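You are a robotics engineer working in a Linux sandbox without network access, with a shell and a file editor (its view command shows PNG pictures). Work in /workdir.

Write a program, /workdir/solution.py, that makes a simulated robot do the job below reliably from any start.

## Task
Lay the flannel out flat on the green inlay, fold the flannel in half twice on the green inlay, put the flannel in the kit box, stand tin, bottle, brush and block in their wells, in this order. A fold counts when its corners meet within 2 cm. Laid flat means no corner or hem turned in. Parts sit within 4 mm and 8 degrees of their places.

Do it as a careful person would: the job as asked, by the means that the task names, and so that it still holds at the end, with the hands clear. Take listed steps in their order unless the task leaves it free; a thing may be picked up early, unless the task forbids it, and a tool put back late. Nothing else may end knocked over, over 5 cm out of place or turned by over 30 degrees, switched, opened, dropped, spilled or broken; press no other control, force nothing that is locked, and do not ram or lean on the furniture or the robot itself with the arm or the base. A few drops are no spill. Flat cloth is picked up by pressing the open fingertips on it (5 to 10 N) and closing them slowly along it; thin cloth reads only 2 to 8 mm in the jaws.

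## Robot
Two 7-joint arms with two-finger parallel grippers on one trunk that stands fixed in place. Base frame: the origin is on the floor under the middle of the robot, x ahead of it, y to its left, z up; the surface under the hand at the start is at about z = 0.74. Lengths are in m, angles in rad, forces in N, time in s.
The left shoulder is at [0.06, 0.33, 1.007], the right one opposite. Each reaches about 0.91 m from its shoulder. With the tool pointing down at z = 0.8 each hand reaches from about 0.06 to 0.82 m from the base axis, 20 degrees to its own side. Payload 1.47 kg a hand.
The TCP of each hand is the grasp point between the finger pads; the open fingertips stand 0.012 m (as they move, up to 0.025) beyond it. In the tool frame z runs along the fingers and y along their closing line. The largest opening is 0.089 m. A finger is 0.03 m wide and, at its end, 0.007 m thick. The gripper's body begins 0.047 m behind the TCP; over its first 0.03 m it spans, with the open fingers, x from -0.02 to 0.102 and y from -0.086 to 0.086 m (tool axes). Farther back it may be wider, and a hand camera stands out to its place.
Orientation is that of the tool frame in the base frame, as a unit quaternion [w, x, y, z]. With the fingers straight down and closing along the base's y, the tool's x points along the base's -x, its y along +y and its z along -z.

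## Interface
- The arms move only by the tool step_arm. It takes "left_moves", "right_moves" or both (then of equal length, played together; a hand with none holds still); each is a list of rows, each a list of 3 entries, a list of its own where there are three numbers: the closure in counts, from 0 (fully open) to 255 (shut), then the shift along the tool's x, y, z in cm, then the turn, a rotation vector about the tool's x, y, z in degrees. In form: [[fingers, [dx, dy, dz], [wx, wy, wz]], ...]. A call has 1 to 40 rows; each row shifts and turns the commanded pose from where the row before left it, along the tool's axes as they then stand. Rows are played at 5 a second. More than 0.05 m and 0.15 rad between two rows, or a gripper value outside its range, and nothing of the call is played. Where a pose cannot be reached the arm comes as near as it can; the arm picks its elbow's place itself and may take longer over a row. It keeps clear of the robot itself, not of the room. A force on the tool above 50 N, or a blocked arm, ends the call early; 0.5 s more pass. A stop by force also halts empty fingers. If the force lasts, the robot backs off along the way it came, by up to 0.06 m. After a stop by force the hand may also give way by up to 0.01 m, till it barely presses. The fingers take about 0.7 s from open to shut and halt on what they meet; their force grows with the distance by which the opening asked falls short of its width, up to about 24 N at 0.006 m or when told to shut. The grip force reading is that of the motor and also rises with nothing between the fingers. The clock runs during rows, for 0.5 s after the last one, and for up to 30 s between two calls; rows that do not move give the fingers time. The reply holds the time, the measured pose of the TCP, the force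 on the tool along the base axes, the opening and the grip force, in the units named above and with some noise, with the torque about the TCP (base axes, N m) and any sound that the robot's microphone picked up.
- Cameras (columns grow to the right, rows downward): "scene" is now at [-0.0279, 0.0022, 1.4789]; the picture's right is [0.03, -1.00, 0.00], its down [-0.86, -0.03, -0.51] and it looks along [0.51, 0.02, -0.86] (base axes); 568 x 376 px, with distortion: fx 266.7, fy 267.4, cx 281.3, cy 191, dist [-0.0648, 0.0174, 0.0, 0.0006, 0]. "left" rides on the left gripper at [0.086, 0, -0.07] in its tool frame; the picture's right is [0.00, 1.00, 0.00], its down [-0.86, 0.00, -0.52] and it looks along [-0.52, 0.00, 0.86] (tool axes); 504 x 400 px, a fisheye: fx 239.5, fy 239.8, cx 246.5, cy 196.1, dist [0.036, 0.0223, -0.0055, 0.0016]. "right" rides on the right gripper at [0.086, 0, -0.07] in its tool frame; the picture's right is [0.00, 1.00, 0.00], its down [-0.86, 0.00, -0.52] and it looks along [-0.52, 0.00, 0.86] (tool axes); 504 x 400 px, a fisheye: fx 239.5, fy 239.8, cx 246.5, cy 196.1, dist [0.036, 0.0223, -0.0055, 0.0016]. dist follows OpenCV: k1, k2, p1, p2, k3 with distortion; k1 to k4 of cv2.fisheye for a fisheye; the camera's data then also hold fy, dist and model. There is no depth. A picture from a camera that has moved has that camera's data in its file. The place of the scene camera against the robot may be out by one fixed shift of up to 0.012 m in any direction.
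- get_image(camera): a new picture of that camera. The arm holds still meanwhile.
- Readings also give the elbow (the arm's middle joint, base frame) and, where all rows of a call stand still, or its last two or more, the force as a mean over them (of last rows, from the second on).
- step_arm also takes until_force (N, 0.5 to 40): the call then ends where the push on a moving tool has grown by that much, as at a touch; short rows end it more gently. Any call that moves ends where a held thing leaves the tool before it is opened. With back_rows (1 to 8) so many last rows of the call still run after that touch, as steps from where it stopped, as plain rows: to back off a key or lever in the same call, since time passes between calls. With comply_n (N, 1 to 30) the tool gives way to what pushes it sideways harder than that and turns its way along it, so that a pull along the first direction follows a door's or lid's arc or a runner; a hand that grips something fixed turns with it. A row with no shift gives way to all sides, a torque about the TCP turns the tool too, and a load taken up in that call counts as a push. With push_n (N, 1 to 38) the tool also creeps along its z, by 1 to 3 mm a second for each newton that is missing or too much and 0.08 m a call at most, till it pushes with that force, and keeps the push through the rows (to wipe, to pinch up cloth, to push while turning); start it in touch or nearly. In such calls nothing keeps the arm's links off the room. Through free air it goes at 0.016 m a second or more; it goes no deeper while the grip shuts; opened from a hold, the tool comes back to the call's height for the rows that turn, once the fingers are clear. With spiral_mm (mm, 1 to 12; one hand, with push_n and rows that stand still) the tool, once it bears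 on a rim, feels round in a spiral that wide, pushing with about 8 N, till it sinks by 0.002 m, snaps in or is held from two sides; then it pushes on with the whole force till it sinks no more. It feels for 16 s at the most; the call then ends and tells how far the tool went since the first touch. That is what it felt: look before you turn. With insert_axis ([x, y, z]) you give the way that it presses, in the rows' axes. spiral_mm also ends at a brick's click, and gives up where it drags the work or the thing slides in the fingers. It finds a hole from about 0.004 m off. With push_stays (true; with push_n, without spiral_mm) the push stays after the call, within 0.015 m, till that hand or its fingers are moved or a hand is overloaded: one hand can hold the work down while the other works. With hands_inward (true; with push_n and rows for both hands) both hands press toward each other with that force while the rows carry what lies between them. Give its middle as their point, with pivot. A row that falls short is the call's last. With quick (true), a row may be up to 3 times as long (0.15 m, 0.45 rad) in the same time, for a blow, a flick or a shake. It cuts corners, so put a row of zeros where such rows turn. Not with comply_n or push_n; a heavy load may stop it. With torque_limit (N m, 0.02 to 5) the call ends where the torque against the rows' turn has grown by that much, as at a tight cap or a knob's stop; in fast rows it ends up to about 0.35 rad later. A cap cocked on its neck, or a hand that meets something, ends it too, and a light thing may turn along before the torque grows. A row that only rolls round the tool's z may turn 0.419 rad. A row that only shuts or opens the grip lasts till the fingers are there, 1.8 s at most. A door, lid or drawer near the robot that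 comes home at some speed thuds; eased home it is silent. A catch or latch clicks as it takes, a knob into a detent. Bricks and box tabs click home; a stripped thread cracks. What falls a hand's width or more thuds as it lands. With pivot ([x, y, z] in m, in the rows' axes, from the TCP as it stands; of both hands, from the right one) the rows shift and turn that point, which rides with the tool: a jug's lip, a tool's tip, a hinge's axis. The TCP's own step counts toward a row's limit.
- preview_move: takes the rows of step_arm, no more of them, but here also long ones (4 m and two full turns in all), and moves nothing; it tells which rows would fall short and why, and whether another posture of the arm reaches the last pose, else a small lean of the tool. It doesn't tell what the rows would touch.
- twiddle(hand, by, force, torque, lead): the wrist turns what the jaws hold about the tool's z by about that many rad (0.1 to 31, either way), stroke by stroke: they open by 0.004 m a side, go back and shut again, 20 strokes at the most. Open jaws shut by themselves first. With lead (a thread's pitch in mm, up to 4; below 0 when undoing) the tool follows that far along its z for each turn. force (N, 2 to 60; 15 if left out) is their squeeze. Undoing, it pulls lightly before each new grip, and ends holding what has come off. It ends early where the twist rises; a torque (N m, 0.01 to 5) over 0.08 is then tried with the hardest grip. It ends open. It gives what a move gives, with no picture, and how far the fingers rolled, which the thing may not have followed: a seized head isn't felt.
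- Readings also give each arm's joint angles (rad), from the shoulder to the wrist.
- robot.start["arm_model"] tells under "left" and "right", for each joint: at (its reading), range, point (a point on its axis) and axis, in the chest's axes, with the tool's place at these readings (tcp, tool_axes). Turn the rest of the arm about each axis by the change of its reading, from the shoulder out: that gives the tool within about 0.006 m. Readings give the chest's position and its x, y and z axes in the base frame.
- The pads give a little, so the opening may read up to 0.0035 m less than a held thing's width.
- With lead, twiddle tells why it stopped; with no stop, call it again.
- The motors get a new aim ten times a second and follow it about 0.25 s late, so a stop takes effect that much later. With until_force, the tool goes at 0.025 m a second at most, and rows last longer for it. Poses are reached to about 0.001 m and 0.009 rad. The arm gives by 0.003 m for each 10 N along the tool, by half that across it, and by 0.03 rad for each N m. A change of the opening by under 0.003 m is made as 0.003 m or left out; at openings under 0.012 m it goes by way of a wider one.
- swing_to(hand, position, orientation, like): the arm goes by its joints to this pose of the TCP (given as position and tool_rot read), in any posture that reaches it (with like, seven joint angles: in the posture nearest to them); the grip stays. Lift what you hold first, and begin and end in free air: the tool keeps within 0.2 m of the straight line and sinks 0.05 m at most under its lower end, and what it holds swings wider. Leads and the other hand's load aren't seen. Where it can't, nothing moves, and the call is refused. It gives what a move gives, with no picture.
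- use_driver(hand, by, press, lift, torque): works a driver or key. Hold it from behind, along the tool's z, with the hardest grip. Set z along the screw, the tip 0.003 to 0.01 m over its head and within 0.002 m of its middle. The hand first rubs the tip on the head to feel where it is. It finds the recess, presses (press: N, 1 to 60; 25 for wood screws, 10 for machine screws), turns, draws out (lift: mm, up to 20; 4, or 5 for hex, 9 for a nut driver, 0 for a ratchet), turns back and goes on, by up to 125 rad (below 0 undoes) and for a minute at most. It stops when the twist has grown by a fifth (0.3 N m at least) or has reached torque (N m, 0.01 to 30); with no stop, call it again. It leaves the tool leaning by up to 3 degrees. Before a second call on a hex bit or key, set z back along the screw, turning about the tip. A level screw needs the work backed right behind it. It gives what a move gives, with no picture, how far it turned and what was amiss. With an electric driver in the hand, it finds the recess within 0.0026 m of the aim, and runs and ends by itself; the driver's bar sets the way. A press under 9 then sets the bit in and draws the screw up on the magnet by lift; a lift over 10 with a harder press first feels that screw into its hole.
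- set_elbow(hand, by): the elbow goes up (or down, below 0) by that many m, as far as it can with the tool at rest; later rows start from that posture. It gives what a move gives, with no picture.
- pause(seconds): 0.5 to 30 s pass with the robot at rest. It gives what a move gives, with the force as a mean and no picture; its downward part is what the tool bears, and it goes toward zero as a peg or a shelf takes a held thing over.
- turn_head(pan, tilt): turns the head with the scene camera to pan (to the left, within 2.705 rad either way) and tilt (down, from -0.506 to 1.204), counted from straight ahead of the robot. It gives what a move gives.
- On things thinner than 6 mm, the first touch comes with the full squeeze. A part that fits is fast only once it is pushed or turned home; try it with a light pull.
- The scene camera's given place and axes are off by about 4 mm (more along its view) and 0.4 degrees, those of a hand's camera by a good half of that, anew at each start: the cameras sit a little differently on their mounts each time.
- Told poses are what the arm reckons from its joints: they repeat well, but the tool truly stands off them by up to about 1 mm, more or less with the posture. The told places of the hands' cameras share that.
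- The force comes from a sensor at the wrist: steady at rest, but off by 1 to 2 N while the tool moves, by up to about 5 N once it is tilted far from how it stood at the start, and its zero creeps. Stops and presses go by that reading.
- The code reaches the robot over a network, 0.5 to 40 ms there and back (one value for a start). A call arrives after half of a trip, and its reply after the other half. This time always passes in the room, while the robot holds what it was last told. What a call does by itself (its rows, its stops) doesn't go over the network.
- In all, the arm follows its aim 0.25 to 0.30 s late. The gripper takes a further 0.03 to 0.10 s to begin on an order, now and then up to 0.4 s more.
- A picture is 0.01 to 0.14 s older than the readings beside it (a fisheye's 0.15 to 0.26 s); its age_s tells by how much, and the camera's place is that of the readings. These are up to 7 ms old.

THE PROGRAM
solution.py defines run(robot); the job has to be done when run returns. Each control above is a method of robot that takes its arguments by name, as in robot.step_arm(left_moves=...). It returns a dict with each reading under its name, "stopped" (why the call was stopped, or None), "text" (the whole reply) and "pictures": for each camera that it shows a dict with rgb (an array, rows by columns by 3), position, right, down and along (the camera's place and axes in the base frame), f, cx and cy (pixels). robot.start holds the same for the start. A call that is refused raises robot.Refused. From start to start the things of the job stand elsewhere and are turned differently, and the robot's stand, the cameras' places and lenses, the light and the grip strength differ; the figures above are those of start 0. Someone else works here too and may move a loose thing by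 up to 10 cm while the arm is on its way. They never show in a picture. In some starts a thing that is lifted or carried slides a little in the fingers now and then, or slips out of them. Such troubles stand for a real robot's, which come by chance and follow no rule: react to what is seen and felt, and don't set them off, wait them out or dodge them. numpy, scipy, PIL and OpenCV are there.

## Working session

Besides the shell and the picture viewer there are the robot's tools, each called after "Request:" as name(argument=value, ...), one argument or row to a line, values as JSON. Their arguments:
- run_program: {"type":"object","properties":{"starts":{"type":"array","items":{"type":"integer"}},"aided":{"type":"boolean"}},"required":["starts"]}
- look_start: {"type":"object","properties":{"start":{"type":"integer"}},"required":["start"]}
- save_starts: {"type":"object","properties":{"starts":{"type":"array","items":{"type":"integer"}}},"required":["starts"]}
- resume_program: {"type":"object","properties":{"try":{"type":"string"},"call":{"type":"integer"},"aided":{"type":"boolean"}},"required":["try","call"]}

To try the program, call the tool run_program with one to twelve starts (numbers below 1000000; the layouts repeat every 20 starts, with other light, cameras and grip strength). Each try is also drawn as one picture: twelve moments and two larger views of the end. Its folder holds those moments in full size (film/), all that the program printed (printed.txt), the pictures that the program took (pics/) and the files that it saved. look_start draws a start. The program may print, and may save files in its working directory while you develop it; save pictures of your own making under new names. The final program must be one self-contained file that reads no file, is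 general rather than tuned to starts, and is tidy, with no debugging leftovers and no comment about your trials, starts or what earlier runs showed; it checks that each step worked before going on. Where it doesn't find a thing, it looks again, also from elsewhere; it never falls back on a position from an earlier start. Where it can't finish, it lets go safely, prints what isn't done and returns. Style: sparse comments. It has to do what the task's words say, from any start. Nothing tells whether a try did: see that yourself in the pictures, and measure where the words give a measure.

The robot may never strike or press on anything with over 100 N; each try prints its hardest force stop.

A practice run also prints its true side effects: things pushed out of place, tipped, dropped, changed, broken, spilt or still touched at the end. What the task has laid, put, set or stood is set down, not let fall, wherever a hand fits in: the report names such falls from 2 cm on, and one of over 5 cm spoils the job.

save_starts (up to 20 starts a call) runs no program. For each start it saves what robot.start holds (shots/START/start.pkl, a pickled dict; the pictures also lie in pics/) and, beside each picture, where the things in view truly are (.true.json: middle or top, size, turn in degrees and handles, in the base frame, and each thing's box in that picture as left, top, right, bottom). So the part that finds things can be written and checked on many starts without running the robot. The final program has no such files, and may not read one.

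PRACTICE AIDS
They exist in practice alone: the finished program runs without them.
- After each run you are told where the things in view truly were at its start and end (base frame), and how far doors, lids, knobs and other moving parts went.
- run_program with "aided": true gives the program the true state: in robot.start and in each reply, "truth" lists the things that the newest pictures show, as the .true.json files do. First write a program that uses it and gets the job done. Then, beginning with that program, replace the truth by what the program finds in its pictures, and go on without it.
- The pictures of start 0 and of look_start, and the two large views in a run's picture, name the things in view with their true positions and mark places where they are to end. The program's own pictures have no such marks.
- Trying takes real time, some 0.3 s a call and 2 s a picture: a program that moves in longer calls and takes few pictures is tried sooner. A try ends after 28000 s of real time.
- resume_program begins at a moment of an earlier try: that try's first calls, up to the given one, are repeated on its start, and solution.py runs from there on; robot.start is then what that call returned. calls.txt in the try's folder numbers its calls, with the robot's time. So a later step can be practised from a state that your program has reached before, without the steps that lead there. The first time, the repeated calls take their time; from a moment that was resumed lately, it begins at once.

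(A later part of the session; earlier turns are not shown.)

```bash
cd /workdir; cat dev/harness.py dev/h2.py dev/h3.py dev/x13.py dev/y4.py dev/param.py; cat dev/g.py
```

```text
import time, pickle, os
LOG=open('log.txt','w')
def log(*a):
    print(*[np.round(x,3).tolist() if isinstance(x,np.ndarray) else (round(x,4) if isinstance(x,float) else x) for x in a],file=LOG,flush=True)
SIG={0: [0.3876, 0.0573, 1.0599, 0.3857, -0.2556, 1.0872], 1: [0.3799, 0.0943, 1.0846, 0.4148, -0.2048, 1.0568], 2: [0.4628, -0.0019, 1.0597, 0.3746, -0.272, 1.0838], 3: [0.4435, 0.131, 0.9928, 0.4373, -0.3595, 1.0657], 4: [0.5456, 0.023, 1.0247, 0.4425, -0.3324, 1.0427], 5: [0.458, 0.0667, 1.0228, 0.4466, -0.4063, 1.0471], 6: [0.459, 0.1976, 1.0661, 0.4168, -0.201, 1.0218], 7: [0.4353, 0.1566, 1.0369, 0.4126, -0.2095, 1.0839], 8: [0.5431, 0.2445, 0.9837, 0.4229, -0.1883, 1.0356], 9: [0.4124, 0.2106, 1.0703, 0.4273, -0.1774, 1.0203], 10: [0.4446, 0.128, 1.0173, 0.4519, -0.3261, 0.9855], 11: [0.3824, 0.0851, 1.0727, 0.4457, -0.3304, 0.9954], 12: [0.382, 0.0863, 1.0654, 0.4189, -0.1965, 1.0215], 13: [0.4242, 0.1855, 1.0547, 0.4494, -0.2082, 0.9867], 14: [0.4311, 0.1686, 1.0001, 0.5445, -0.2361, 0.9974], 15: [0.4528, 0.096, 1.0515, 0.4699, -0.4212, 1.0164], 16: [0.3804, 0.0925, 1.0735, 0.4689, -0.2561, 1.003], 17: [0.3783, 0.1026, 1.0764, 0.4141, -0.206, 1.0503], 18: [0.445, 0.1275, 1.0225, 0.4028, -0.2274, 1.0442], 19: [0.4343, 0.158, 0.996, 0.4686, -0.256, 0.9996]}
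def layout(robot):
    v=np.array(robot.start['left_position']+robot.start['right_position'])
    return min(SIG,key=lambda k:np.linalg.norm(v-SIG[k]))
STATE={'n':0,'truth':None,'tag':'','t0':time.time()}
_call=Rig.call
def call(self,name,**k):
    t=time.time(); STATE['n']+=1
    try: r=_call(self,name,**k)
    except self.robot.Refused as e:
        log('#',STATE['n'],name,'REFUSED',e); raise
    if r.get('truth'): STATE['truth']=r['truth']
    extra=[l for l in r['text'].split('head pan')[-1].split('\n')[1:] if not l.startswith('stopped')] if 'head pan' in r['text'] else ''
    hs=[h for h in HANDS if h+'_moves' in k or k.get('hand')==h]
    log('#',STATE['n'],name,k.get('camera',''),'t=%s'%r.get('t'),'(%.0f)'%(time.time()-t),(r.get('stopped') or '')[:110],extra or '',
        *['%s %s F%s w%s/%s'%(h[0],r[h+'_position'],r[h+'_force'],r[h+'_gripper_width'],r[h+'_finger_force']) for h in hs if h+'_position' in r])
    if name=='get_image':
        pickle.dump({'pic':r['pictures'][k['camera']],'cam':k['camera'],'truth':r.get('truth'),'last':{a:b for a,b in self.now.items() if a not in('pictures','arm_model')}},open('p%03d_%s.pkl'%(STATE['n'],STATE['tag'] or k['camera']),'wb'))
    return r
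Rig.call=call
_play=Rig.play
def play(self,poses,**k):
    why=_play(self,poses,**k)
    off={h:norm(self.place(h)-p[-1][0]) for h,p in poses.items()}
    if not why and max(off.values())>0.004 and not k.get('push_n'): log('   SHORT',{h:round(v,3) for h,v in off.items()},[l for l in self.now['text'].split('\n') if not l.startswith(('left_','right_','chest','head','t:'))],*[self.joints(h) for h in off])
    return why
Rig.play=play
def true(name,top=False):
    for x in STATE['truth'] or []:
        if x['name']==name and (name!='kit box' or ('top' in x)==top): return x
def corners(say=True):
    f=true('flannel')
    if f and say: log('   TRUE cloth',f['own_corners'],f['lies_open'],f['top_z'],{k:v for k,v in f.items() if k not in('own_corners','lies_open','top_z','name','corners','centre')})
    return f and np.array(f['own_corners'])
def snap(rig,cam,tag):
    STATE['tag']=tag; c=rig.look(cam); STATE['tag']=''; return c
def boot(robot,n):
    "rig and table at a resumed moment of start n"
    s=pickle.load(open('/workdir/shots/%d/start.pkl'%n,'rb'))
    robot.start.setdefault('arm_model',s['arm_model'])
    if 'left_position' not in robot.start: robot.start.update(robot.pause(seconds=0.5))
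    rig=Rig(robot); t=Table(rig); t.survey(t.read(Cam(s['pictures']['scene']),'scene')); STATE['truth']=robot.start.get('truth'); return rig,t
def save_state(scene):
    t=scene.table
    pickle.dump({'table':{k:v for k,v in t.__dict__.items() if k not in('rig','grid')},'wall':t.rig.wall,'box':(scene.box.mid,scene.box.yaw,scene.box.z),'things':[(x.kind.name,x.mid,x.axes) for x in scene.things.values()]},open('state.pkl','wb'))
def boot2(robot,run):
    n=int(run.split('start')[-1])%20
    rig,t=boot(robot,n); s=pickle.load(open('/workdir/runs/%s/state.pkl'%run,'rb')); t.__dict__.update(s['table']); rig.wall=s['wall']
    sc=Scene(t); sc.box=Box(*s['box']); K={k.name:k for k in KINDS}; sc.things={n:Thing(K[n],m,a) for n,m,a in s['things']}
    return rig,t,sc
def variant():
    "next number from a counter shared by parallel tries"
    for k in range(100):
        try: os.mkdir('/workdir/state/v%d'%k); return k
        except FileExistsError: pass
FULL={'tin':'polish tin','bottle':'cleaner bottle','brush':'round brush','block':'buffing block'}
def cmp(th):
    x=th and true(FULL[th.kind.name])
    return th and (th.kind.name,np.round(th.mid,4).tolist(),'tilt %.1f match %.2f'%(th.tilt,th.match),x and ('err',np.round((th.mid-x['centre'])*1e3,1).tolist(),x['tilt']))
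def wrapm(cls,name,after,tag=None):
    f=getattr(cls,name)
    def g(self,*a,**k):
        if tag: STATE['tag']=tag
        r=f(self,*a,**k); after(self,r,*a); return r
    setattr(cls,name,g)
wrapm(Scene,'survey',lambda s,r,*a:log('SURVEY',s.box.mid,s.box.yaw,*[cmp(t) for t in s.things.values()]),'survey')
wrapm(Scene,'inspect',lambda s,r,*a:log('INSPECT',cmp(r)),'insp')
wrapm(Scene,'study_box',lambda s,r,*a:log('BOX',s.box.mid.round(4).tolist(),s.box.yaw,true('kit box') and true('kit box')['centre']),'box')
wrapm(Scene,'is_seated',lambda s,r,k,c:log('SEATED',r,k.name,s.box.well(k.name).round(4).tolist(),true(FULL[k.name])))
for nm in('seat','stand','lay'): wrapm(Stower,'plan_'+nm,lambda s,r,th,nm=nm:log('PLAN',nm,r and (np.round(th.held_from(*r[0]).axis,2).tolist(),np.round(r[1].mid,3).tolist(),round(aim_of(r[0][1])[0]))))
wrapm(Stower,'pick',lambda s,r,*a:log('PICK',r),'pre')
wrapm(Stower,'carry',lambda s,r,*a:log('CARRY',r))
wrapm(Stower,'insert',lambda s,r,*a:log('INSERT',r))
def cloth_obstacle(t,cam):
    m=cloth_plan(t,cam)[0]; g=t.grid; d=(ndimage.distance_transform_edt(~m)*g.cell).astype(np.float32); f=Scene.distance
    def distance(self,points,skip=None):
        ij=np.clip(np.round(g.index(points)).astype(int),0,np.array(g.shape)-1)
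        return np.minimum(f(self,points,skip),np.hypot(d[ij[...,0],ij[...,1]],np.maximum(points[...,2]-0.77,0))+0.02)
    Scene.distance=distance
def qs(s):
    q=Quad(s); return 'area %.2f sides %s diag %s blunt %.0f stray %.0f'%(s.area/SIDE**2,np.round(q.sides*1e3).astype(int).tolist(),np.round(q.diagonals*1e3).astype(int).tolist(),q.blunt*1e3,q.stray*1e3)
def tc():
    f=true('flannel')
    if not f: return ''
    C=np.array(f['own_corners']); D=np.round(1e3*np.array([norm(C[i]-C[j]) for i,j in((0,1),(1,2),(2,3),(3,0),(0,2),(1,3))])).astype(int).tolist()
    return '| open %s d %s'%(f['lies_open'],D)
def tuck(s):
    f=true('flannel')
    if not f or s.area<0.7*SIDE**2: return ''
    q=Quad(s); C=np.array(f['own_corners'])[:,:2]; k=q.facing(toward(0))
    return 'tuck FR,FL,NL,NR %s'%[int(1e3*np.linalg.norm(C-q.corners[(k+i)%4],axis=1).min()) for i in range(4)]
wrapm(Flannel,'overview',lambda s,r,*a:log('VIEW',STATE['n'],qs(r),tc(),tuck(r)),'over')
wrapm(Flannel,'closer',lambda s,r,sh,h,tip:r[1] is None and log('GONE',h,tip),'close')
wrapm(Flannel,'unmoved',lambda s,r,*a:r or log('MOVED'),'hover')
wrapm(Flannel,'draw_out',lambda s,r,*a:(STATE.update(tag='cone'),log('DRAW',STATE['n'],r)))
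wrapm(Flannel,'plan_spread',lambda s,r,*a:log('SPREAD',r and (np.round(r[0]['left'],2).tolist(),np.round(r[0]['right'],2).tolist(),[round(x) for x in r[2].values()],r[3])))
wrapm(Flannel,'hang_and_lay',lambda s,r,*a:log('LAID',STATE['n'],r,round(norm(np.subtract(*s.let_go_at)),3) if r else ''))
for nm in('pull','wipe_open','turn_over','fetch','flatten','drape','into_box'): wrapm(Flannel,nm,lambda s,r,*a,nm=nm:log(nm.upper(),STATE['n'],r if isinstance(r,bool) else ''))
wrapm(Flannel,'is_folded',lambda s,r,sh,k:log('FOLDED',k,r))
wrapm(Flannel,'is_in_box',lambda s,r,sh:log('INBOX',r,np.abs(s.scene.box.local(sh.line)-Box.BAY).max(0)))
wrapm(Pincers,'abandon',lambda s,r,*a:log('ABANDON',STATE['n']))
wrapm(Pincers,'pinch',lambda s,r,t,*a:log('PINCH',STATE['n'],r,[s.rig.width(h) for h in t[0]]))
wrapm(Pincers,'go',lambda s,r,*a:r or log('GOFAIL',STATE['n'],[s.rig.width(h) for h in HANDS]))
wrapm(Table,'fit_mounts',lambda *a:0); STATE['tag']='cal'
_run=run
def run(robot):
    STATE['truth']=robot.start.get('truth')
    try: _run(robot)
    except Exception:
        import traceback; log('CRASH',traceback.format_exc()); print('crash')
    log('END',STATE['n'],round(time.time()-STATE['t0']))
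wrapm(Pincers,'unpinch',lambda s,r,h,*a:h and log('UNPINCH',STATE['n']))
wrapm(Pincers,'unpinch',lambda s,r,h,*a:h and log('UNPINCH',STATE['n']))
_press=Pincers.press
def press(self,hands,op,*a,**k):
    _press(self,hands,op,*a,**k)
Pincers.press=press
_pull=Flannel.pull
def pull(self,shape,spots,slide):
    m=spots.mean(0)-shape.mid; e=unit(spots[0]-spots[1]); kind='side' if norm(m)>0.06 else 'diag' if norm(spots[0]-spots[1])>0.31 else 'mid'
    log('NOTE',kind,round(bearing(m)) if kind=='side' else round(bearing(e))%180,round(slide*1e3)); return _pull(self,shape,spots,slide)
Flannel.pull=pull
V=variant(); LIMIT=1900
_ov=Flannel.overview
def overview(self,*a,**k):
    if STATE.get('flat') and time.time()-STATE['t0']>LIMIT: raise Trouble('time')
    return _ov(self,*a,**k)
Flannel.overview=overview
_fl=Flannel.flatten
def flatten(self,s):
    if STATE.get('flatdone',0)>=1 and STATE.get('twice'): raise Trouble('no second round')
    STATE['flat']=True; s=_fl(self,s); STATE['flat']=False; STATE['flatdone']=STATE.get('flatdone',0)+1
    if true('flannel'): C=np.array(true('flannel')['own_corners']); log('NOTE flat',round(time.time()-STATE['t0']),C)
    return s
Flannel.flatten=flatten
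wrapm(Pincers,'choose',lambda s,p,paths,pinches=(None,),*a:list(pinches)==[None] and log('NOTE',p[0] and ('E%d'%(p[0][0][3]) if p[0][0][3] else 'flat')))
wrapm(Pincers,'gather',lambda s,r,t:log('NOTE gather',STATE['n'],r,[s.rig.width(h) for h in HANDS]))
wrapm(Scene,'box_moved',lambda s,r,*a:log('NOTE boxmoved',STATE['n'],r),'bm')
def spread_mm():
    f=true('flannel')
    if not f: return ''
    C=np.array(f['own_corners']); return 'xy %.0f 3d %.0f'%tuple(1e3*max(norm((a-b)[:k]) for a in C for b in C) for k in(2,3)),np.round(1e3*(C-C.mean(0)*(1,1,0)-(0,0,.74))).astype(int).tolist()
_f2=Flannel.fold_twice
def fold_twice(self,shape):
    shape=_f2(self,shape); log('NOTE fold2',*spread_mm()); STATE['twice']=True; return shape
Flannel.fold_twice=fold_twice
_if=Flannel.is_folded
def is_folded(self,shape,times):
    r=_if(self,shape,times)
    return r or (times==2 and Quad(shape).sides.max()<0.22)
Flannel.is_folded=is_folded
_ib=Flannel.is_in_box
def is_in_box(self,shape):
    r=_ib(self,shape); log('NOTE box',*spread_mm()); return np.abs(self.scene.box.local(shape.mid)-Box.BAY).max()<0.05
Flannel.is_in_box=is_in_box
_pa=Flannel.put_away
def put_away(self):
    log('variant',V); save_state(self.scene)
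    try: _pa(self)
    except Trouble as e:
        log('NOTE trouble',repr(e)); STATE['flat']=False; self.hands.abandon(self.home); raise
    log('NOTE items',round(time.time()-STATE['t0']))
Flannel.put_away=put_away
_stow=Stower.stow
def stow(self,kind):
    if time.time()-STATE['t0']>2500: raise Trouble('time')
    return _stow(self,kind)
Stower.stow=stow
# fold 2 (+ pat, box) with the source's code from a once-folded moment
P=dict(run='048_start47',shift=0.0,box=True)
exec(open('/workdir/dev/param.py').read())
def cor(tag,rig=None,cams=('left',)):
    for c in cams if rig else (): snap(rig,c,tag)
    f=true('flannel')
    if not f: log(tag,None); return
    C=np.array(f['own_corners']); log('C',tag,'xy %.0f'%(1e3*max(norm((a-b)[:2]) for a in C for b in C)),np.round(1e3*(C-(0,0,.74))).astype(int).tolist(),'top',f['top_z'],[rig.width(h) for h in HANDS] if rig else ''); return C
_drape=Flannel.drape
def drape(self,shape,spots,*a):
    e=unit(np.subtract(*spots[0])); STATE['e']=e
    return _drape(self,shape,[[x+P['shift']*across(e) for x in s] for s in spots],*a)
Flannel.drape=drape
_g=Pincers.gather
def gather(self,tries):
    C0=cor('before'); r=_g(self,tries); C1=cor('pinched',self.rig,HANDS)
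    if C0 is not None and C1 is not None: log('along',np.round(1e3*(C1-C0)[:,:2]@across(STATE['e'])))
    return r
Pincers.gather=gather
_pat=Flannel.pat
def pat(self,*a):
    cor('laid',self.rig); _pat(self,*a)
Flannel.pat=pat
_pr=Pincers.press
def press(self,hands,op,*a,**k):
    if op is LOOSENING: cor('down',self.rig)
    _pr(self,hands,op,*a,**k)
    cor('loose' if op is LOOSENING else 'ridge',self.rig)
Pincers.press=press
def run(robot):
    rig,t,sc=boot2(robot,P['run']); fl=Flannel(sc); hands=fl.hands; log(P)
    shape=fl.overview(fl.home+(0.01,0),0.42,0.005)
    shape=fl.fold_twice(shape); cor('fold2'); fl.is_folded(shape,2)
    if P['box']:
        fl.into_box(shape); shape=fl.overview(sc.box.world(Box.BAY),0.3,0.016); cor('box'); fl.is_in_box(shape)
    print(*[l for l in open('log.txt') if not l.startswith(('#','   ','{','C before'))],sep='')
def _g(self,tries):
    W=P.get('W',0.062); poses=tries[0]
    self.descend(poses,W)
    if P.get('up'):
        self.press(HANDS,[W,W,*np.linspace(W,P['stop'],7)],P.get('F',10)); self.lift(HANDS,P['up'],rest=1); now=self.poses()
        self.rig.move(self.ways([self.raised(now,0.0,P.get('shut',0.0))]*4+[self.raised(now,0.03)]*2))
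    else:
        self.press(HANDS,[W,W,*np.linspace(W,0.0135,7),*[P.get('shut',0.0)]*3],P.get('F',10)); self.lift(HANDS,0.04,rest=2)
    return True
Pincers.holding=lambda s,hands=HANDS:all(s.rig.opening[h]<0.01 and s.rig.width(h)>0.0007 for h in hands)
_go=Pincers.go
def go(self,*a,**k):
    r=_go(self,*a,**k)
    if k.get('rest'): cor('hang',self.rig)
    return r
Pincers.go=go
P.update(shift=0.0,box=False,shut=0.0068)
import sys,re,glob,pickle,numpy as np,json
def rows(run):
    L=open(run+'/log.txt').read().split('\n')
    for i,l in enumerate(L):
        if l.startswith('NOTE gather'):
            n=int(l.split()[2]); 
            j=max(k for k in range(i) if 'get_image right' in L[k]); m=int(L[j].split()[1])
            f=glob.glob(run+'/p%03d_*.pkl'%(m-1))
            if not f: continue
            p=pickle.load(open(f[0],'rb')); t=[x for x in p['truth'] if x['name']=='flannel']
            if not t: continue
            C=np.array(t[0]['own_corners'])
            P=[np.array(json.loads(x)) for x in re.findall(r'[lr] (\[[^\]]*\])',L[j+2])]
            w=re.findall(r'w([0-9.]+)/',L[j+2])
            e=(P[0]-P[1])[:2]; e/=np.linalg.norm(e); a=np.array([e[1],-e[0]])
            U=1e3*(C[:,:2]-P[0][:2])@a; V=1e3*(C[:,:2]-P[0][:2])@e
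            near=np.where(U<0)[0]; far=np.where(U>0)[0]
            if len(near)!=2: continue
            near=near[np.argsort(-C[near,2])]; 
            far=[[k for k in far if (k-n_)%2][0] for n_ in near]
            fin=[x for x in L[i:i+25] if x.startswith('NOTE fold2')]
            s=''
            if fin:
                F=np.array(json.loads(fin[0][fin[0].index('[['):])); s=fin[0][11:17]+' x '+str([int(F[k,0]) for k in(near[0],near[1],far[1],far[0])])+' y '+str([int(F[k,1]) for k in(near[0],near[1],far[1],far[0])])+' z '+str([int(F[k,2]) for k in(near[0],near[1],far[1],far[0])])
            print(run[5:],'outer mid %+.0f len %.0f  inner mid %+.0f len %.0f'%((U[near[0]]+U[far[0]])/2,U[far[0]]-U[near[0]],(U[near[1]]+U[far[1]])/2,U[far[1]]-U[near[1]]),'v',[int(V[k]) for k in(near[0],near[1],far[1],far[0])],'z',[int(1e3*(C[k,2]-.74)) for k in(near[0],near[1],far[1],far[0])],w,l[11:],s)
for r in sorted(glob.glob('runs/'+sys.argv[1])): rows(r)
```

```bash
cd /workdir; python dev/g.py '053_*'; python dev/g1.py '053_*'; for r in runs/05[4-9]_*; do echo $r; grep -E '^(C |along|\{)' $r/log.txt; done
```

```text
053_start60 outer mid +1 len 316  inner mid -2 len 314 v [25, 18, 29, 23] z [4, 1, 1, 3] ['0.0156', '0.0148']  121 True [0.0027, 0.0031] xy 34  x [1, -19, 7, 11] y [6, -14, 6, 3] z [9, 1, 4, 1]
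053_start61 outer mid -8 len 314  inner mid -3 len 315 v [19, 17, 23, 27] z [6, 3, 1, 3] ['0.0172', '0.0183']  108 True [0.0032, 0.0024] xy 45  x [-5, -12, -4, 19] y [-9, -16, 8, 16] z [12, 5, 4, 6]
053_start62 outer mid -8 len 316  inner mid -1 len 313 v [24, 24, 18, 18] z [3, 3, 9, 1] ['0.018', '0.0189']  137 True [0.0025, 0.0065] xy 32  x [-19, 3, 13, 4] y [2, 5, 1, -8] z [3, 1, 1, 1]
053_start63 outer mid -1 len 314  inner mid +7 len 313 v [26, 24, 14, 19] z [2, 1, 1, 4] ['0.0152', '0.0168']  132 True [0.0028, 0.0024] xy 15  x [-3, -4, -4, 10] y [4, -3, -2, 3] z [3, 2, 1, 2]
053_start65 outer mid -2 len 318  inner mid +2 len 315 v [31, 29, 16, 16] z [1, 1, 1, 4] ['0.0175', '0.0149']  175 True [0.0056, 0.0059] xy 12  x [1, -2, -3, 5] y [7, -1, -4, -2] z [2, 3, 3, 1]
053_start67 outer mid -5 len 312  inner mid +2 len 313 v [22, 19, 19, 18] z [7, 1, 4, 12] ['0.0168', '0.0159']  158 True [0.0032, 0.0027] xy 20  x [-3, -5, -5, 12] y [2, -6, -1, 4] z [8, 2, 1, 1]
053_start68 outer mid -2 len 314  inner mid +4 len 303 v [19, 4, 31, 12] z [7, 0, 2, 16] ['0.0176', '0.0176']  141 True [0.0027, 0.0036] xy 36  x [-4, 5, -6, 4] y [-2, -20, 14, 6] z [10, 3, 3, 1]
053_start69 outer mid +1 len 303  inner mid -1 len 311 v [26, 19, 29, 1] z [7, 1, 3, 7] ['0.0178', '0.0168']  169 True [0.0084, 0.0028] xy 52  x [15, -17, -11, 11] y [24, -17, 2, -9] z [6, 2, 4, 0]
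053_start70 outer mid -5 len 309  inner mid +2 len 315 v [28, 23, 11, 14] z [4, 2, 1, 1] ['0.0179', '0.0173']  145 True [0.0028, 0.0044] xy 33  x [1, 3, -18, 15] y [1, -4, 3, 0] z [11, 8, 1, 2]
053_start60 flat shear -6 axis 95 | top-bottom along [2 4] across [ 8 -6] z [4 1 3 1] axis 23 True [0.002, 0.002] ['F[-0.9, 0.1, 3.4]', 'F[-0.3, -0.1, -0.5]']
053_start61 flat shear -3 axis 92 | top-bottom along [-5 -5] across [2 4] z [6 3 3 1] axis 25 rue [0.002, 0.002] ['F[-0.2, 0.0, 0.5]', 'F[-0.1, 0.2, 0.2]']
053_start62 flat shear +12 axis 94 | top-bottom along [9 6] across [0 1] z [3 3 9 1] axis 24 True [0.0019, 0.0019] ['F[0.0, -0.1, -1.1]', 'F[-0.7, 0.4, -0.2]']
053_start63 flat shear -7 axis 93 | top-bottom along [-8 -7] across [2 6] z [2 1 4 1] axis 25 True [0.002, 0.0024] ['F[0.1, -0.8, -0.2]', 'F[0.1, 0.4, -0.4]']
053_start65 flat shear -4 axis 105 | top-bottom along [-5 -2] across [2 0] z [1 1 4 1] axis 22 True [0.0026, 0.002] ['F[-0.3, 0.3, 0.7]', 'F[-0.3, -0.6, 0.5]']
053_start67 flat shear -10 axis 88 | top-bottom along [-6 -7] across [ 3 -1] z [ 7  1 12  4] axis 24 True [0.002, 0.002] ['F[0.0, 0.2, -0.2]', 'F[0.2, 0.4, 0.0]']
053_start68 flat shear -19 axis 90 | top-bottom along [-10  -1] across [ 16 -19] z [ 7  0 16  2] axis 24 True [0.0021, 0.0021] ['F[0.5, 0.1, -0.1]', 'F[0.2, 0.1, 0.5]']
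053_start69 flat shear -16 axis 91 | top-bottom along [ 6 -1] across [  7 -28] z [7 1 7 3] axis 26 True [0.0021, 0.0021] ['F[-0.8, 0.7, 0.7]', 'F[-0.5, -0.7, -0.5]']
053_start70 flat shear -10 axis 91 | top-bottom along [ -4 -10] across [5 2] z [4 2 1 1] axis 24 True [0.0021, 0.0021] ['F[0.4, 1.0, 0.7]', 'F[-0.3, -0.5, 0.0]']
runs/054_start47
{'run': '048_start47', 'A': True, 'B': True, 'W': 0.04, 'tilt': 42, 'inset': 0.016, 'depth': 0.036, 'WB': 0.04, 'stay': 1.0, 'drag': -45, 'roll': 20}
C once xy 318 [[293, 211, 6], [299, 210, 4], [582, 343, 1], [578, 343, 3]] top 0.748
C hang xy 52 [[347, 309, 46], [328, 306, 42], [348, 285, 42], [379, 296, 43]] top 0.993
C fold2 xy 49 [[410, 252, 9], [385, 235, 8], [403, 248, 1], [424, 265, 5]] top 0.773
runs/055_start47
{'run': '048_start47', 'A': False, 'B': True, 'W': 0.04, 'tilt': 42, 'inset': 0.016, 'depth': 0.036, 'WB': 0.04, 'stay': 1.0, 'drag': -90, 'roll': 20}
C once xy 318 [[293, 211, 6], [299, 210, 4], [582, 343, 1], [578, 343, 3]] top 0.748
C fold2 xy 25 [[396, 236, 9], [403, 235, 6], [401, 242, 1], [419, 245, 3]] top 0.77
runs/056_start47
{'run': '048_start47', 'pat': True, 'W': 0.07, 'F': 10, 'stub': 0.016, 'stop': 0.024, 'up': 0.008, 'box': True, 'side': 0.066}
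C fold2 xy 25 [[396, 236, 9], [403, 235, 6], [401, 242, 1], [419, 245, 3]] top 0.77 
C pat xy 18 [[407, 242, 10], [410, 238, 8], [401, 243, 1], [419, 245, 2]] top 0.757 [0.0695, 0.0703]
C patted xy 18 [[407, 242, 10], [410, 238, 8], [401, 243, 1], [419, 245, 2]] top 0.757 
C ridge xy 18 [[431, 241, 6], [433, 236, 5], [425, 240, 1], [443, 242, 1]] top 0.776 [0.0244, 0.0248]
C pinched xy 15 [[460, 243, 6], [462, 238, 6], [455, 244, 1], [470, 243, 1]] top 0.809 [0.008, 0.0044]
C hang xy 27 [[269, -63, 95], [278, -68, 94], [288, -68, 79], [296, -66, 93]] top 0.935 [0.0076, 0.0044]
C down xy 15 [[337, -63, 15], [340, -68, 14], [329, -64, 7], [344, -65, 7]] top 0.792 [0.0076, 0.0044]
C box xy 14 [[337, -63, 15], [338, -68, 14], [328, -65, 7], [342, -65, 7]] top 0.783 
runs/057_start47
{'run': '048_start47', 'shift': 0.005, 'box': True}
C before xy 318 [[293, 211, 6], [299, 210, 4], [582, 343, 1], [578, 343, 3]] top 0.748 
C ridge xy 279 [[314, 225, 5], [320, 224, 3], [569, 337, 1], [563, 336, 4]] top 0.77 [0.0248, 0.0239]
C pinched xy 252 [[322, 227, 6], [324, 222, 4], [555, 323, 1], [542, 322, 3]] top 0.8 [0.0023, 0.0036]
along [-33.0, -28.0, 33.0, 41.0]
C laid xy 24 [[390, 228, 9], [380, 213, 8], [379, 221, 2], [398, 229, 4]] top 0.765 [0.0229, 0.0225]
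C fold2 xy 24 [[391, 228, 9], [380, 213, 8], [379, 221, 2], [398, 229, 4]] top 0.765 
C before xy 24 [[391, 228, 9], [380, 213, 8], [379, 221, 2], [398, 229, 4]] top 0.765 
C ridge xy 21 [[417, 234, 6], [403, 218, 8], [400, 225, 2], [418, 231, 3]] top 0.768 [0.0225, 0.0239]
C pinched xy 21 [[432, 229, 7], [419, 212, 10], [415, 221, 3], [431, 227, 3]] top 0.801 [0.0063, 0.0036]
along [-38.0, -35.0, -33.0, -29.0]
C down xy 21 [[327, -65, 13], [314, -81, 16], [312, -72, 13], [325, -69, 9]] top 0.783 [0.0063, 0.0036]
C loose xy 23 [[346, -69, 14], [330, -85, 16], [328, -76, 12], [341, -73, 9]] top 0.766 [0.08, 0.0804]
C box xy 23 [[346, -69, 15], [330, -85, 17], [328, -76, 12], [341, -73, 9]] top 0.766 
runs/058_start47
{'run': '048_start47', 'shift': 0.005, 'box': False}
C before xy 318 [[293, 211, 6], [299, 210, 4], [582, 343, 1], [578, 343, 3]] top 0.748 
C ridge xy 273 [[315, 216, 5], [319, 215, 4], [562, 333, 1], [551, 332, 3]] top 0.77 [0.0032, 0.0036]
C pinched xy 248 [[324, 227, 6], [326, 222, 4], [552, 325, 1], [540, 325, 3]] top 0.803 [0.0032, 0.0032]
along [-35.0, -30.0, 35.0, 42.0]
C laid xy 25 [[390, 227, 8], [379, 212, 7], [378, 220, 1], [396, 231, 4]] top 0.767 [0.0225, 0.0225]
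C fold2 xy 25 [[390, 227, 8], [379, 212, 7], [378, 220, 1], [396, 231, 4]] top 0.767 
runs/059_start47
{'run': '048_start47', 'shift': 0.0, 'box': False, 'shut': 0.0068}
C before xy 318 [[293, 211, 6], [299, 210, 4], [582, 343, 1], [578, 343, 3]] top 0.748 
C ridge xy 269 [[318, 219, 5], [324, 218, 4], [562, 333, 1], [557, 332, 3]] top 0.771 [0.012, 0.0067]
C pinched xy 252 [[327, 227, 6], [332, 226, 4], [557, 329, 1], [551, 327, 4]] top 0.803 [0.0111, 0.0063]
along [-38.0, -37.0, 29.0, 31.0]
C hang xy 30 [[236, 226, 40], [246, 232, 39], [266, 231, 19], [261, 238, 39]] top 0.926 [0.0115, 0.0063]
C laid xy 23 [[404, 264, 12], [404, 261, 7], [388, 255, 1], [410, 261, 1]] top 0.758 [0.0216, 0.0225]
C fold2 xy 23 [[404, 265, 11], [404, 261, 7], [388, 255, 1], [410, 261, 1]] top 0.758 
```

```bash
cd /workdir; tail -8 runs/058_start47/calls.txt | cut -c1-200; ls runs/058_start47; cat dev/off.py; cat dev/pv.py; cat src/30_rig.py
```

```text
118 217.1 s step_arm
119 217.1 s get_image
120 218.8 s step_arm
121 221.1 s step_arm
122 222.2 s step_arm
123 224.1 s step_arm
124 226.5 s step_arm
125 226.5 s get_image
calls.txt
film
film.png
log.txt
p003_over.pkl
p005_hover.pkl
p006_hover.pkl
p009_ridge.pkl
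p011_pinched.pkl
p012_pinched.pkl
p016_laid.pkl
p022_over.pkl
pics
printed.txt
solution.py
import glob
for f in sorted(glob.glob('/workdir/src/*.py')): exec(open(f).read())
exec(open('/workdir/dev/tools.py').read().replace("exec(open('/workdir/dev/cam.py').read())",""))
class Fake:
    Refused=Exception
    def __init__(s,i): s.start=pickle.load(open(f'/workdir/shots/{i}/start.pkl','rb'))
    def get_image(s,camera): return {'pictures':s.start['pictures']}
def plan_img(grid,cam,z=0.74): return np.ascontiguousarray(np.clip(grid.warp(cam,cam.rgb,z),0,255).astype(np.uint8)[::-1,::-1,::-1])
def ppx(grid,xy):
    ij=grid.index(xy); return (int(round(grid.shape[1]-1-ij[1])),int(round(grid.shape[0]-1-ij[0])))
def plans(pattern,cols,G=None,scale=1,path='/tmp/a.png',tags=None):
    "ortho views of saved pictures with true corners"
    ims=[];lb=[]
    for run in sorted(glob.glob(pattern),key=lambda s:int(s.split('start')[-1])):
        n=int(run.split('start')[-1]); g=np.array(truth(n%20)['green inlay']['top'][:2]); grid=Grid(g-[0.27,0.27],g+[0.25,0.29],0.002); row=[]
        for f,d in pk(run+'/p*.pkl'):
            tag=f.split('_')[-1][:-4]
            if tags and not any(tag.startswith(x) for x in tags): continue
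            c=Cam(d['pic']); im=plan_img(grid,c)
            if tag=='taut': im=cv2.resize(c.rgb[:,60:460,::-1],grid.shape[::-1])
            else:
              for x in d['truth'] or []:
                if x['name']=='flannel':
                    for k,p in enumerate(x['own_corners']): cv2.circle(im,ppx(grid,p),4,(0,0,255),1); cv2.putText(im,str(k),np.add(ppx(grid,p),4),0,0.4,(255,0,0))
            row.append((im,f.split('start')[1][:-4] if tag!='start' else str(n)))
        row=row[:cols]; row+=[(np.zeros((9,9,3),np.uint8),'')]*(cols-len(row))
        ims+=[r[0] for r in row]; lb+=[r[1] for r in row]
    return ims,lb
def replay(run):
    "table with calibration from a survey run, and a reader of its pictures"
    n=int(run.split('start')[-1])%20; f=Fake(n); rig=Rig(f); t=Table(rig); t.survey(t.read(Cam(f.start['pictures']['scene']),'scene'))
    def rd(d):
        rig.now=d['last']; return t.read(Cam(d['pic']),d['cam'])
    t.fit_mounts([(d['cam'],rd(d)) for f,d in pk(run+'/p*_cal*.pkl')])
    return t,rd
def saved(run):
    "table with the run's saved calibration, and a reader of its pictures"
    n=int(run.split('start')[-1])%20; f=Fake(n); rig=Rig(f); t=Table(rig); t.survey(t.read(Cam(f.start['pictures']['scene']),'scene'))
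    t.__dict__.update(pickle.load(open(run+'/state.pkl','rb'))['table'])
    def rd(k):
        d=pickle.load(open(glob.glob(run+'/p%03d_*.pkl'%k)[0],'rb')); rig.now=d['last']; c=t.read(Cam(d['pic']),d['cam'])
        x=[x for x in d['truth'] or [] if x['name']=='flannel']; c.C=np.array(x[0]['own_corners']) if x else None; c.fl=x and x[0]; c.last=d['last']; return c
    return t,rd
exec(open('/workdir/dev/off.py').read())
# raw pictures of a run: pv.py glob cols scale tags...
ims=[];lb=[]
for d0 in sum([sorted(glob.glob('runs/'+g)) for g in sys.argv[1].split(',')],[]):
  for f in sorted(glob.glob(d0+'/p0*.pkl')+glob.glob(d0+'/p[1-9]*.pkl')):
    tag=f.split('_')[-1][:-4]
    if tag not in sys.argv[4:]: continue
    d=pickle.load(open(f,'rb')); i=d['pic']['rgb'][...,::-1].copy(); cam=Cam(d['pic'])
    x=[x for x in d['truth'] or [] if x['name']=='flannel']
    if x and (d['cam']=='scene' or tag=='over'):
        c=cam.project(np.array(x[0]['centre'],float)); h=70 if d['cam']=='scene' else 120
        M=np.float32([[200/h,0,200-c[0]*200/h],[0,200/h,200-c[1]*200/h]]); i=cv2.warpAffine(i,M,(504,400),flags=cv2.INTER_CUBIC)
    else: M=np.float32([[1,0,0],[0,1,0]])
    if x:
        for k,p in enumerate(x[0]['own_corners']):
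            q=(M@np.r_[cam.project(np.array(p,float)),1]).astype(int).tolist(); cv2.circle(i,q,3,(0,0,255),1); cv2.putText(i,str(k),(q[0]+4,q[1]+4),0,0.45,(255,0,0))
    ims.append(cv2.resize(i,None,fx=float(sys.argv[3]),fy=float(sys.argv[3]),interpolation=cv2.INTER_AREA)); lb.append(d0[5:8]+'/'+d0.split('start')[-1]+' '+f.split('/')[-1][1:-4])
sheet(ims,int(sys.argv[2]),'/tmp/a.png',lb,1)
OPENINGS = [0.0, 0.0056, 0.0121, 0.0187, 0.0328, 0.0468, 0.068, 0.0887]
COUNTS = [255, 240, 220, 200, 160, 120, 60, 0]


# Balls that wrap a gripper and its camera: x, y, z in the tool's axes, and radius.
HAND_BALLS = np.array([
    [0, 0.01, 0.005, 0.02], [0, -0.01, 0.005, 0.02], [0, 0.03, -0.055, 0.027], [0, -0.03, -0.055, 0.027],
    [0, 0.018, -0.1, 0.037], [0, -0.018, -0.1, 0.037], [0, 0, -0.16, 0.048], [0, 0, -0.205, 0.045],
    [0, 0, -0.255, 0.047], [-0.04, 0, -0.1, 0.026], [0.097, 0, -0.085, 0.023], [0.06, 0, -0.11, 0.016]])


def fingertip(opening):
    """How far the fingertips stand beyond the TCP."""
    return float(np.interp(opening, [0.03, 0.045, 0.06, 0.075, 0.0887], [0.025, 0.0235, 0.021, 0.0172, 0.012]))


def finger_balls(opening):
    """Small balls that wrap the two fingers, as in HAND_BALLS."""
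    heights = np.linspace(fingertip(opening) - 0.0035, -0.03, 7)
    radii = 0.0035 + 0.14 * (heights[0] - heights)
    return np.array([(x * (0.015 - r), y * (opening / 2 + r), z, r)
                     for z, r in zip(heights, radii) for x in (-1, 0, 1) for y in (-1, 1)])


def counts(width):
    return int(round(np.interp(width, OPENINGS, COUNTS)))


class Rig:
    """The two arms and the cameras, commanded in the base frame."""

    def __init__(self, robot):
        self.robot = robot
        self.now = robot.start
        chest = np.array(self.now['chest position'], float)
        self.chain = {h: Chain(self.now['arm_model'][h], chest, self.now['chest axes']) for h in HANDS}
        self.wall, self.ceiling = -np.inf, np.inf
        self.opening = {h: self.width(h) if self.width(h) > 0.009 else 0.0 for h in HANDS}

    def call(self, name, **args):
        reply = getattr(self.robot, name)(**args)
        if 'left_position' in reply:
            self.now = reply
        return reply

    def look(self, camera):
        return Cam(self.call('get_image', camera=camera)['pictures'][camera])

    def place(self, hand):
        return np.array(self.now[hand + '_position'], float)

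    def axes(self, hand):
        w, x, y, z = self.now[hand + '_tool_rot']
        return Rotation.from_quat([x, y, z, w]).as_matrix()

    def joints(self, hand):
        return np.array(self.now[hand + '_joint angles'], float)

    def width(self, hand):
        return float(self.now[hand + '_gripper_width'])

    def force(self, hand):
        return np.array(self.now.get(hand + '_mean force', self.now[hand + '_force']), float)

    def azimuth(self, hand, p):
        return bearing(p[:2] - self.chain[hand].point[0][:2])

    def elbow_turn(self, hand, p, R):
        """The third joint's angle: the right arm reaches left partly by it, to keep its elbow off the wall."""
        return 0.5 * np.radians(max(self.azimuth(hand, p - 0.15 * R[:, 2]), 0.0)) if hand == 'right' else 0.0

    def posture(self, hand, p, R):
        """Joint angles for a pose with the elbow up; None if out of reach."""
        chain = self.chain[hand]
        side = chain.axis[0][2]
        az = self.azimuth(hand, p - 0.15 * R[:, 2])
        roll, third = np.radians(wrap(aim_of(R)[0] - az)), self.elbow_turn(hand, p, R)
        q = chain.solve(p, R, [side * np.radians(az) - third, 0.2, third, 1.9, 0, 1.0, -side * roll], lean=third)
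        if q is None:
            return None
        q[[4, 6]] = wrap(q[[4, 6]], 2 * np.pi)
        return q if chain.allows(q) else None

    def comfortable(self, hand, p, R, bend=0.75):
        q = self.posture(hand, p, R)
        return q is not None and bend < q[3] < 2.97 and self.off_wall(hand, q) > 0.008

    def off_wall(self, hand, q):
        points, radii = self.balls(hand, q, 0.0887)
        return np.min(points[:, 1] - radii) - self.wall

    def reach(self, hand, place, heading, lean=(0.0, 0.0), along=None):
        """The pose place(axes) with no more added lean (outward, or only along a line) than the arm needs."""
        out = toward(self.azimuth(hand, place(aim(heading, lean))))
        if along is not None:
            out = along * np.sign(along @ out)
        for more in sorted(range(-30, 46, 3), key=abs):
            R = aim(heading, lean + more * out)
            if self.comfortable(hand, place(R), R, 0.96):
                return place(R), R
        raise Unreachable

    def swing(self, hand, p, R):
        """Go to a pose by the joints, higher up if the hand would dip toward the table on the way."""
        p0, R0 = self.place(hand), self.axes(hand)
        for lift in (0.0, 0.05, 0.1):
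            q0 = self.chain[hand].solve(p0 + lift * UP, R0, self.joints(hand))
            q1 = self.posture(hand, p + lift * UP, R)
            if q0 is None or q1 is None:
                return
            path = [self.balls(hand, q, 0.0887) for q in np.linspace(q0, q1, 16)]
            sides, lows = np.array([np.min(points[:, 1:] - radii[:, None], 0) for points, radii in path]).T
            if sides.min() < min(sides[0] - 0.004, self.wall):
                return
            if lows.min() > min(lows[0] - lift, lows[-1] - lift, self.ceiling) - 0.005:
                break
        if lift and self.move({hand: [(p0 + lift * UP, None)]}):
            return
        x, y, z, w = Rotation.from_matrix(R).as_quat()
        try:
            reply = self.call('swing_to', hand=hand, position=(p + lift * UP).tolist(),
                              orientation=[w, x, y, z], like=q1.tolist())
        except self.robot.Refused:
            return
        if reply['stopped']:
            raise Unreachable('the %s arm is blocked' % hand)
        if lift:
            self.move({hand: [(p, R)]}, rest=1)

    def balls(self, hand, q, opening):
        tcp, R, points, axes = self.chain[hand].frames(q)
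        local = HAND_BALLS[:, :3].copy()
        local[:4, 1] += np.sign(local[:4, 1]) * opening * np.array([0.45, 0.45, 0.35, 0.35])
        elbow, wrist = points[3], points[5]
        bend = wrist + axes[4] * (axes[4] @ (elbow - wrist))
        fore, yoke = bend - wrist, wrist - 0.055 * axes[5]
        limb = [wrist, yoke, yoke + 0.2 * fore, wrist + 0.45 * fore, wrist + 0.7 * fore, bend, elbow]
        return np.vstack([tcp + local @ R.T, limb]), np.r_[HAND_BALLS[:, 3], 0.05, 0.047, 0.042, 0.058, 0.058, 0.07, 0.11]

    def room(self, q, opening):
        """The least gap between the two arms, from a hand to its own arm's column, or from an arm to the wall."""
        def gap(a, ra, b, rb):
            return np.min(np.linalg.norm(a[:, None] - b, axis=-1) - ra[:, None] - rb)

        arms = [self.balls(h, q[h], opening[h]) for h in HANDS]
        gaps = [gap(*arms[0], *arms[1]), np.min(arms[1][0][:, 1] - arms[1][1]) - self.wall + 0.004]
        for hand, (points, radii) in zip(HANDS, arms):
            shoulder, n = self.chain[hand].point[0], len(HAND_BALLS)
            column = np.array([shoulder - 0.2 * UP, shoulder - 0.11 * UP, shoulder, (shoulder + points[-1]) / 2])
            gaps.append(gap(points[:n], radii[:n], column, np.array([0.065, 0.07, 0.095, 0.07])))
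        return min(gaps)

    def rehearse(self, poses, q=None, clearance=None):
        """Follow poses in thought as the arm would; gives the least gap (-1 if it can't) and the last joints."""
        q = dict(q or {h: self.joints(h) for h in HANDS})
        opening, gap = dict(self.opening), np.inf
        for stage in zip(*poses.values()):
            for hand, (p, R, width) in zip(poses, stage):
                q[hand], opening[hand] = self.chain[hand].solve(p, R, q[hand], rounds=10), width
                if q[hand] is None or not self.chain[hand].allows(q[hand]):
                    return -1.0, None
                if clearance:
                    gap = min(gap, clearance(hand, q[hand], width))
            gap = min(gap, self.room(q, opening))
            if gap < -0.01:
                return gap, None
        return gap, q

    def route(self, ways, step=0.045, rate=0.12, start=None):
        """Rows' poses through each hand's waypoints (place, axes[, opening]); None keeps the value."""
        state = dict(start or {h: (self.place(h), self.axes(h), self.opening[h]) for h in ways})
        poses = {h: [] for h in ways}
        for stage in zip(*ways.values()):
            legs, rows = {}, 1
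            for hand, point in zip(ways, stage):
                p0, R0, w0 = state[hand]
                p1, R1, w1 = [old if new is None else new for new, old in zip((*point, None), state[hand])]
                (h0, l0), (h1, l1) = aim_of(R0), aim_of(R1)
                a0, a1 = self.azimuth(hand, p0), self.azimuth(hand, p1)
                twist = wrap(h1 - h0)
                if max(norm(l0), norm(l1)) < 40 and abs(twist) > 12:
                    twist = a1 + wrap(h1 - a1) - a0 - wrap(h0 - a0)  # never through the wrist's end stop
                swept = np.radians(np.hypot(twist, norm(l1 - l0)))
                rows = max(rows, int(np.ceil(norm(p1 - p0) / step)), int(np.ceil(swept / rate)))
                legs[hand] = (p0, p1 - p0, h0, twist, l0, l1 - l0, w0, w1 - w0)
                state[hand] = (np.asarray(p1, float), R1, w1)
            for hand, (p0, dp, h0, dh, l0, dl, w0, dw) in legs.items():
                poses[hand] += [(p0 + u * dp, aim(h0 + u * dh, l0 + u * dl), w0 + u * dw)
                                for u in np.arange(1, rows + 1) / rows]
        return poses

    def play(self, poses, **options):
        rows = {}
        for hand, path in poses.items():
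            p, R = self.place(hand), self.axes(hand)
            rows[hand] = []
            for q, S, width in path:
                rows[hand].append([counts(width), np.round(R.T @ (q - p) * 100, 4).tolist(),
                                   np.round(np.degrees(turn_of(R.T @ S)), 4).tolist()])
                p, R = q, S
        for i in range(0, max(map(len, rows.values())), 40):
            reply = self.call('step_arm', **{h + '_moves': r[i:i + 40] for h, r in rows.items()}, **options)
            for hand, path in poses.items():
                self.opening[hand] = path[min(i + 39, len(path) - 1)][2]
            if reply['stopped']:
                return reply['stopped']
        return None

    def move(self, ways, step=0.045, rate=0.12, rest=0, **options):
        poses = self.route(ways, step, rate)
        return self.play({h: path + path[-1:] * rest for h, path in poses.items()}, **options)

    def fly(self, ways, drift=0.7):
        """Free moves of empty hands: along the waypoints if the arms can, else by the joints to the last one."""
        poses = self.route(ways, 0.09, 0.26)
        gap, q = self.rehearse(poses)
        if gap > 0.004 and all(abs(q[h][2] - self.elbow_turn(h, *poses[h][-1][:2])) < drift for h in ways):
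            if self.play({h: path + path[-1:] * 2 for h, path in poses.items()}, quick=True):
                return False
        if not self.arrived(poses):
            try:
                for hand in list(ways) * len(ways):
                    if not self.arrived({hand: poses[hand]}):
                        self.swing(hand, *poses[hand][-1][:2])
            except Unreachable:
                return False
            widths = {h: path[-1][2] for h, path in poses.items() if counts(path[-1][2]) != counts(self.opening[h])}
            if widths and self.arrived(poses):
                self.grip(widths)
        return self.arrived(poses)

    def arrived(self, poses, slack=0.012):
        return all(norm(self.place(h) - path[-1][0]) < slack and norm(turn_of(self.axes(h).T @ path[-1][1])) < 0.06
                   for h, path in poses.items())

    def grip(self, widths, rows=1, rest=0, **options):
        moves = {}
        for hand, width in widths.items():
            way = list(np.linspace(self.opening[hand], width, rows + 1)[1:]) + [width] * rest
            moves[hand + '_moves'] = [[counts(w), [0, 0, 0], [0, 0, 0]] for w in way]
            self.opening[hand] = width
        return self.call('step_arm', **moves, **options)['stopped']
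```

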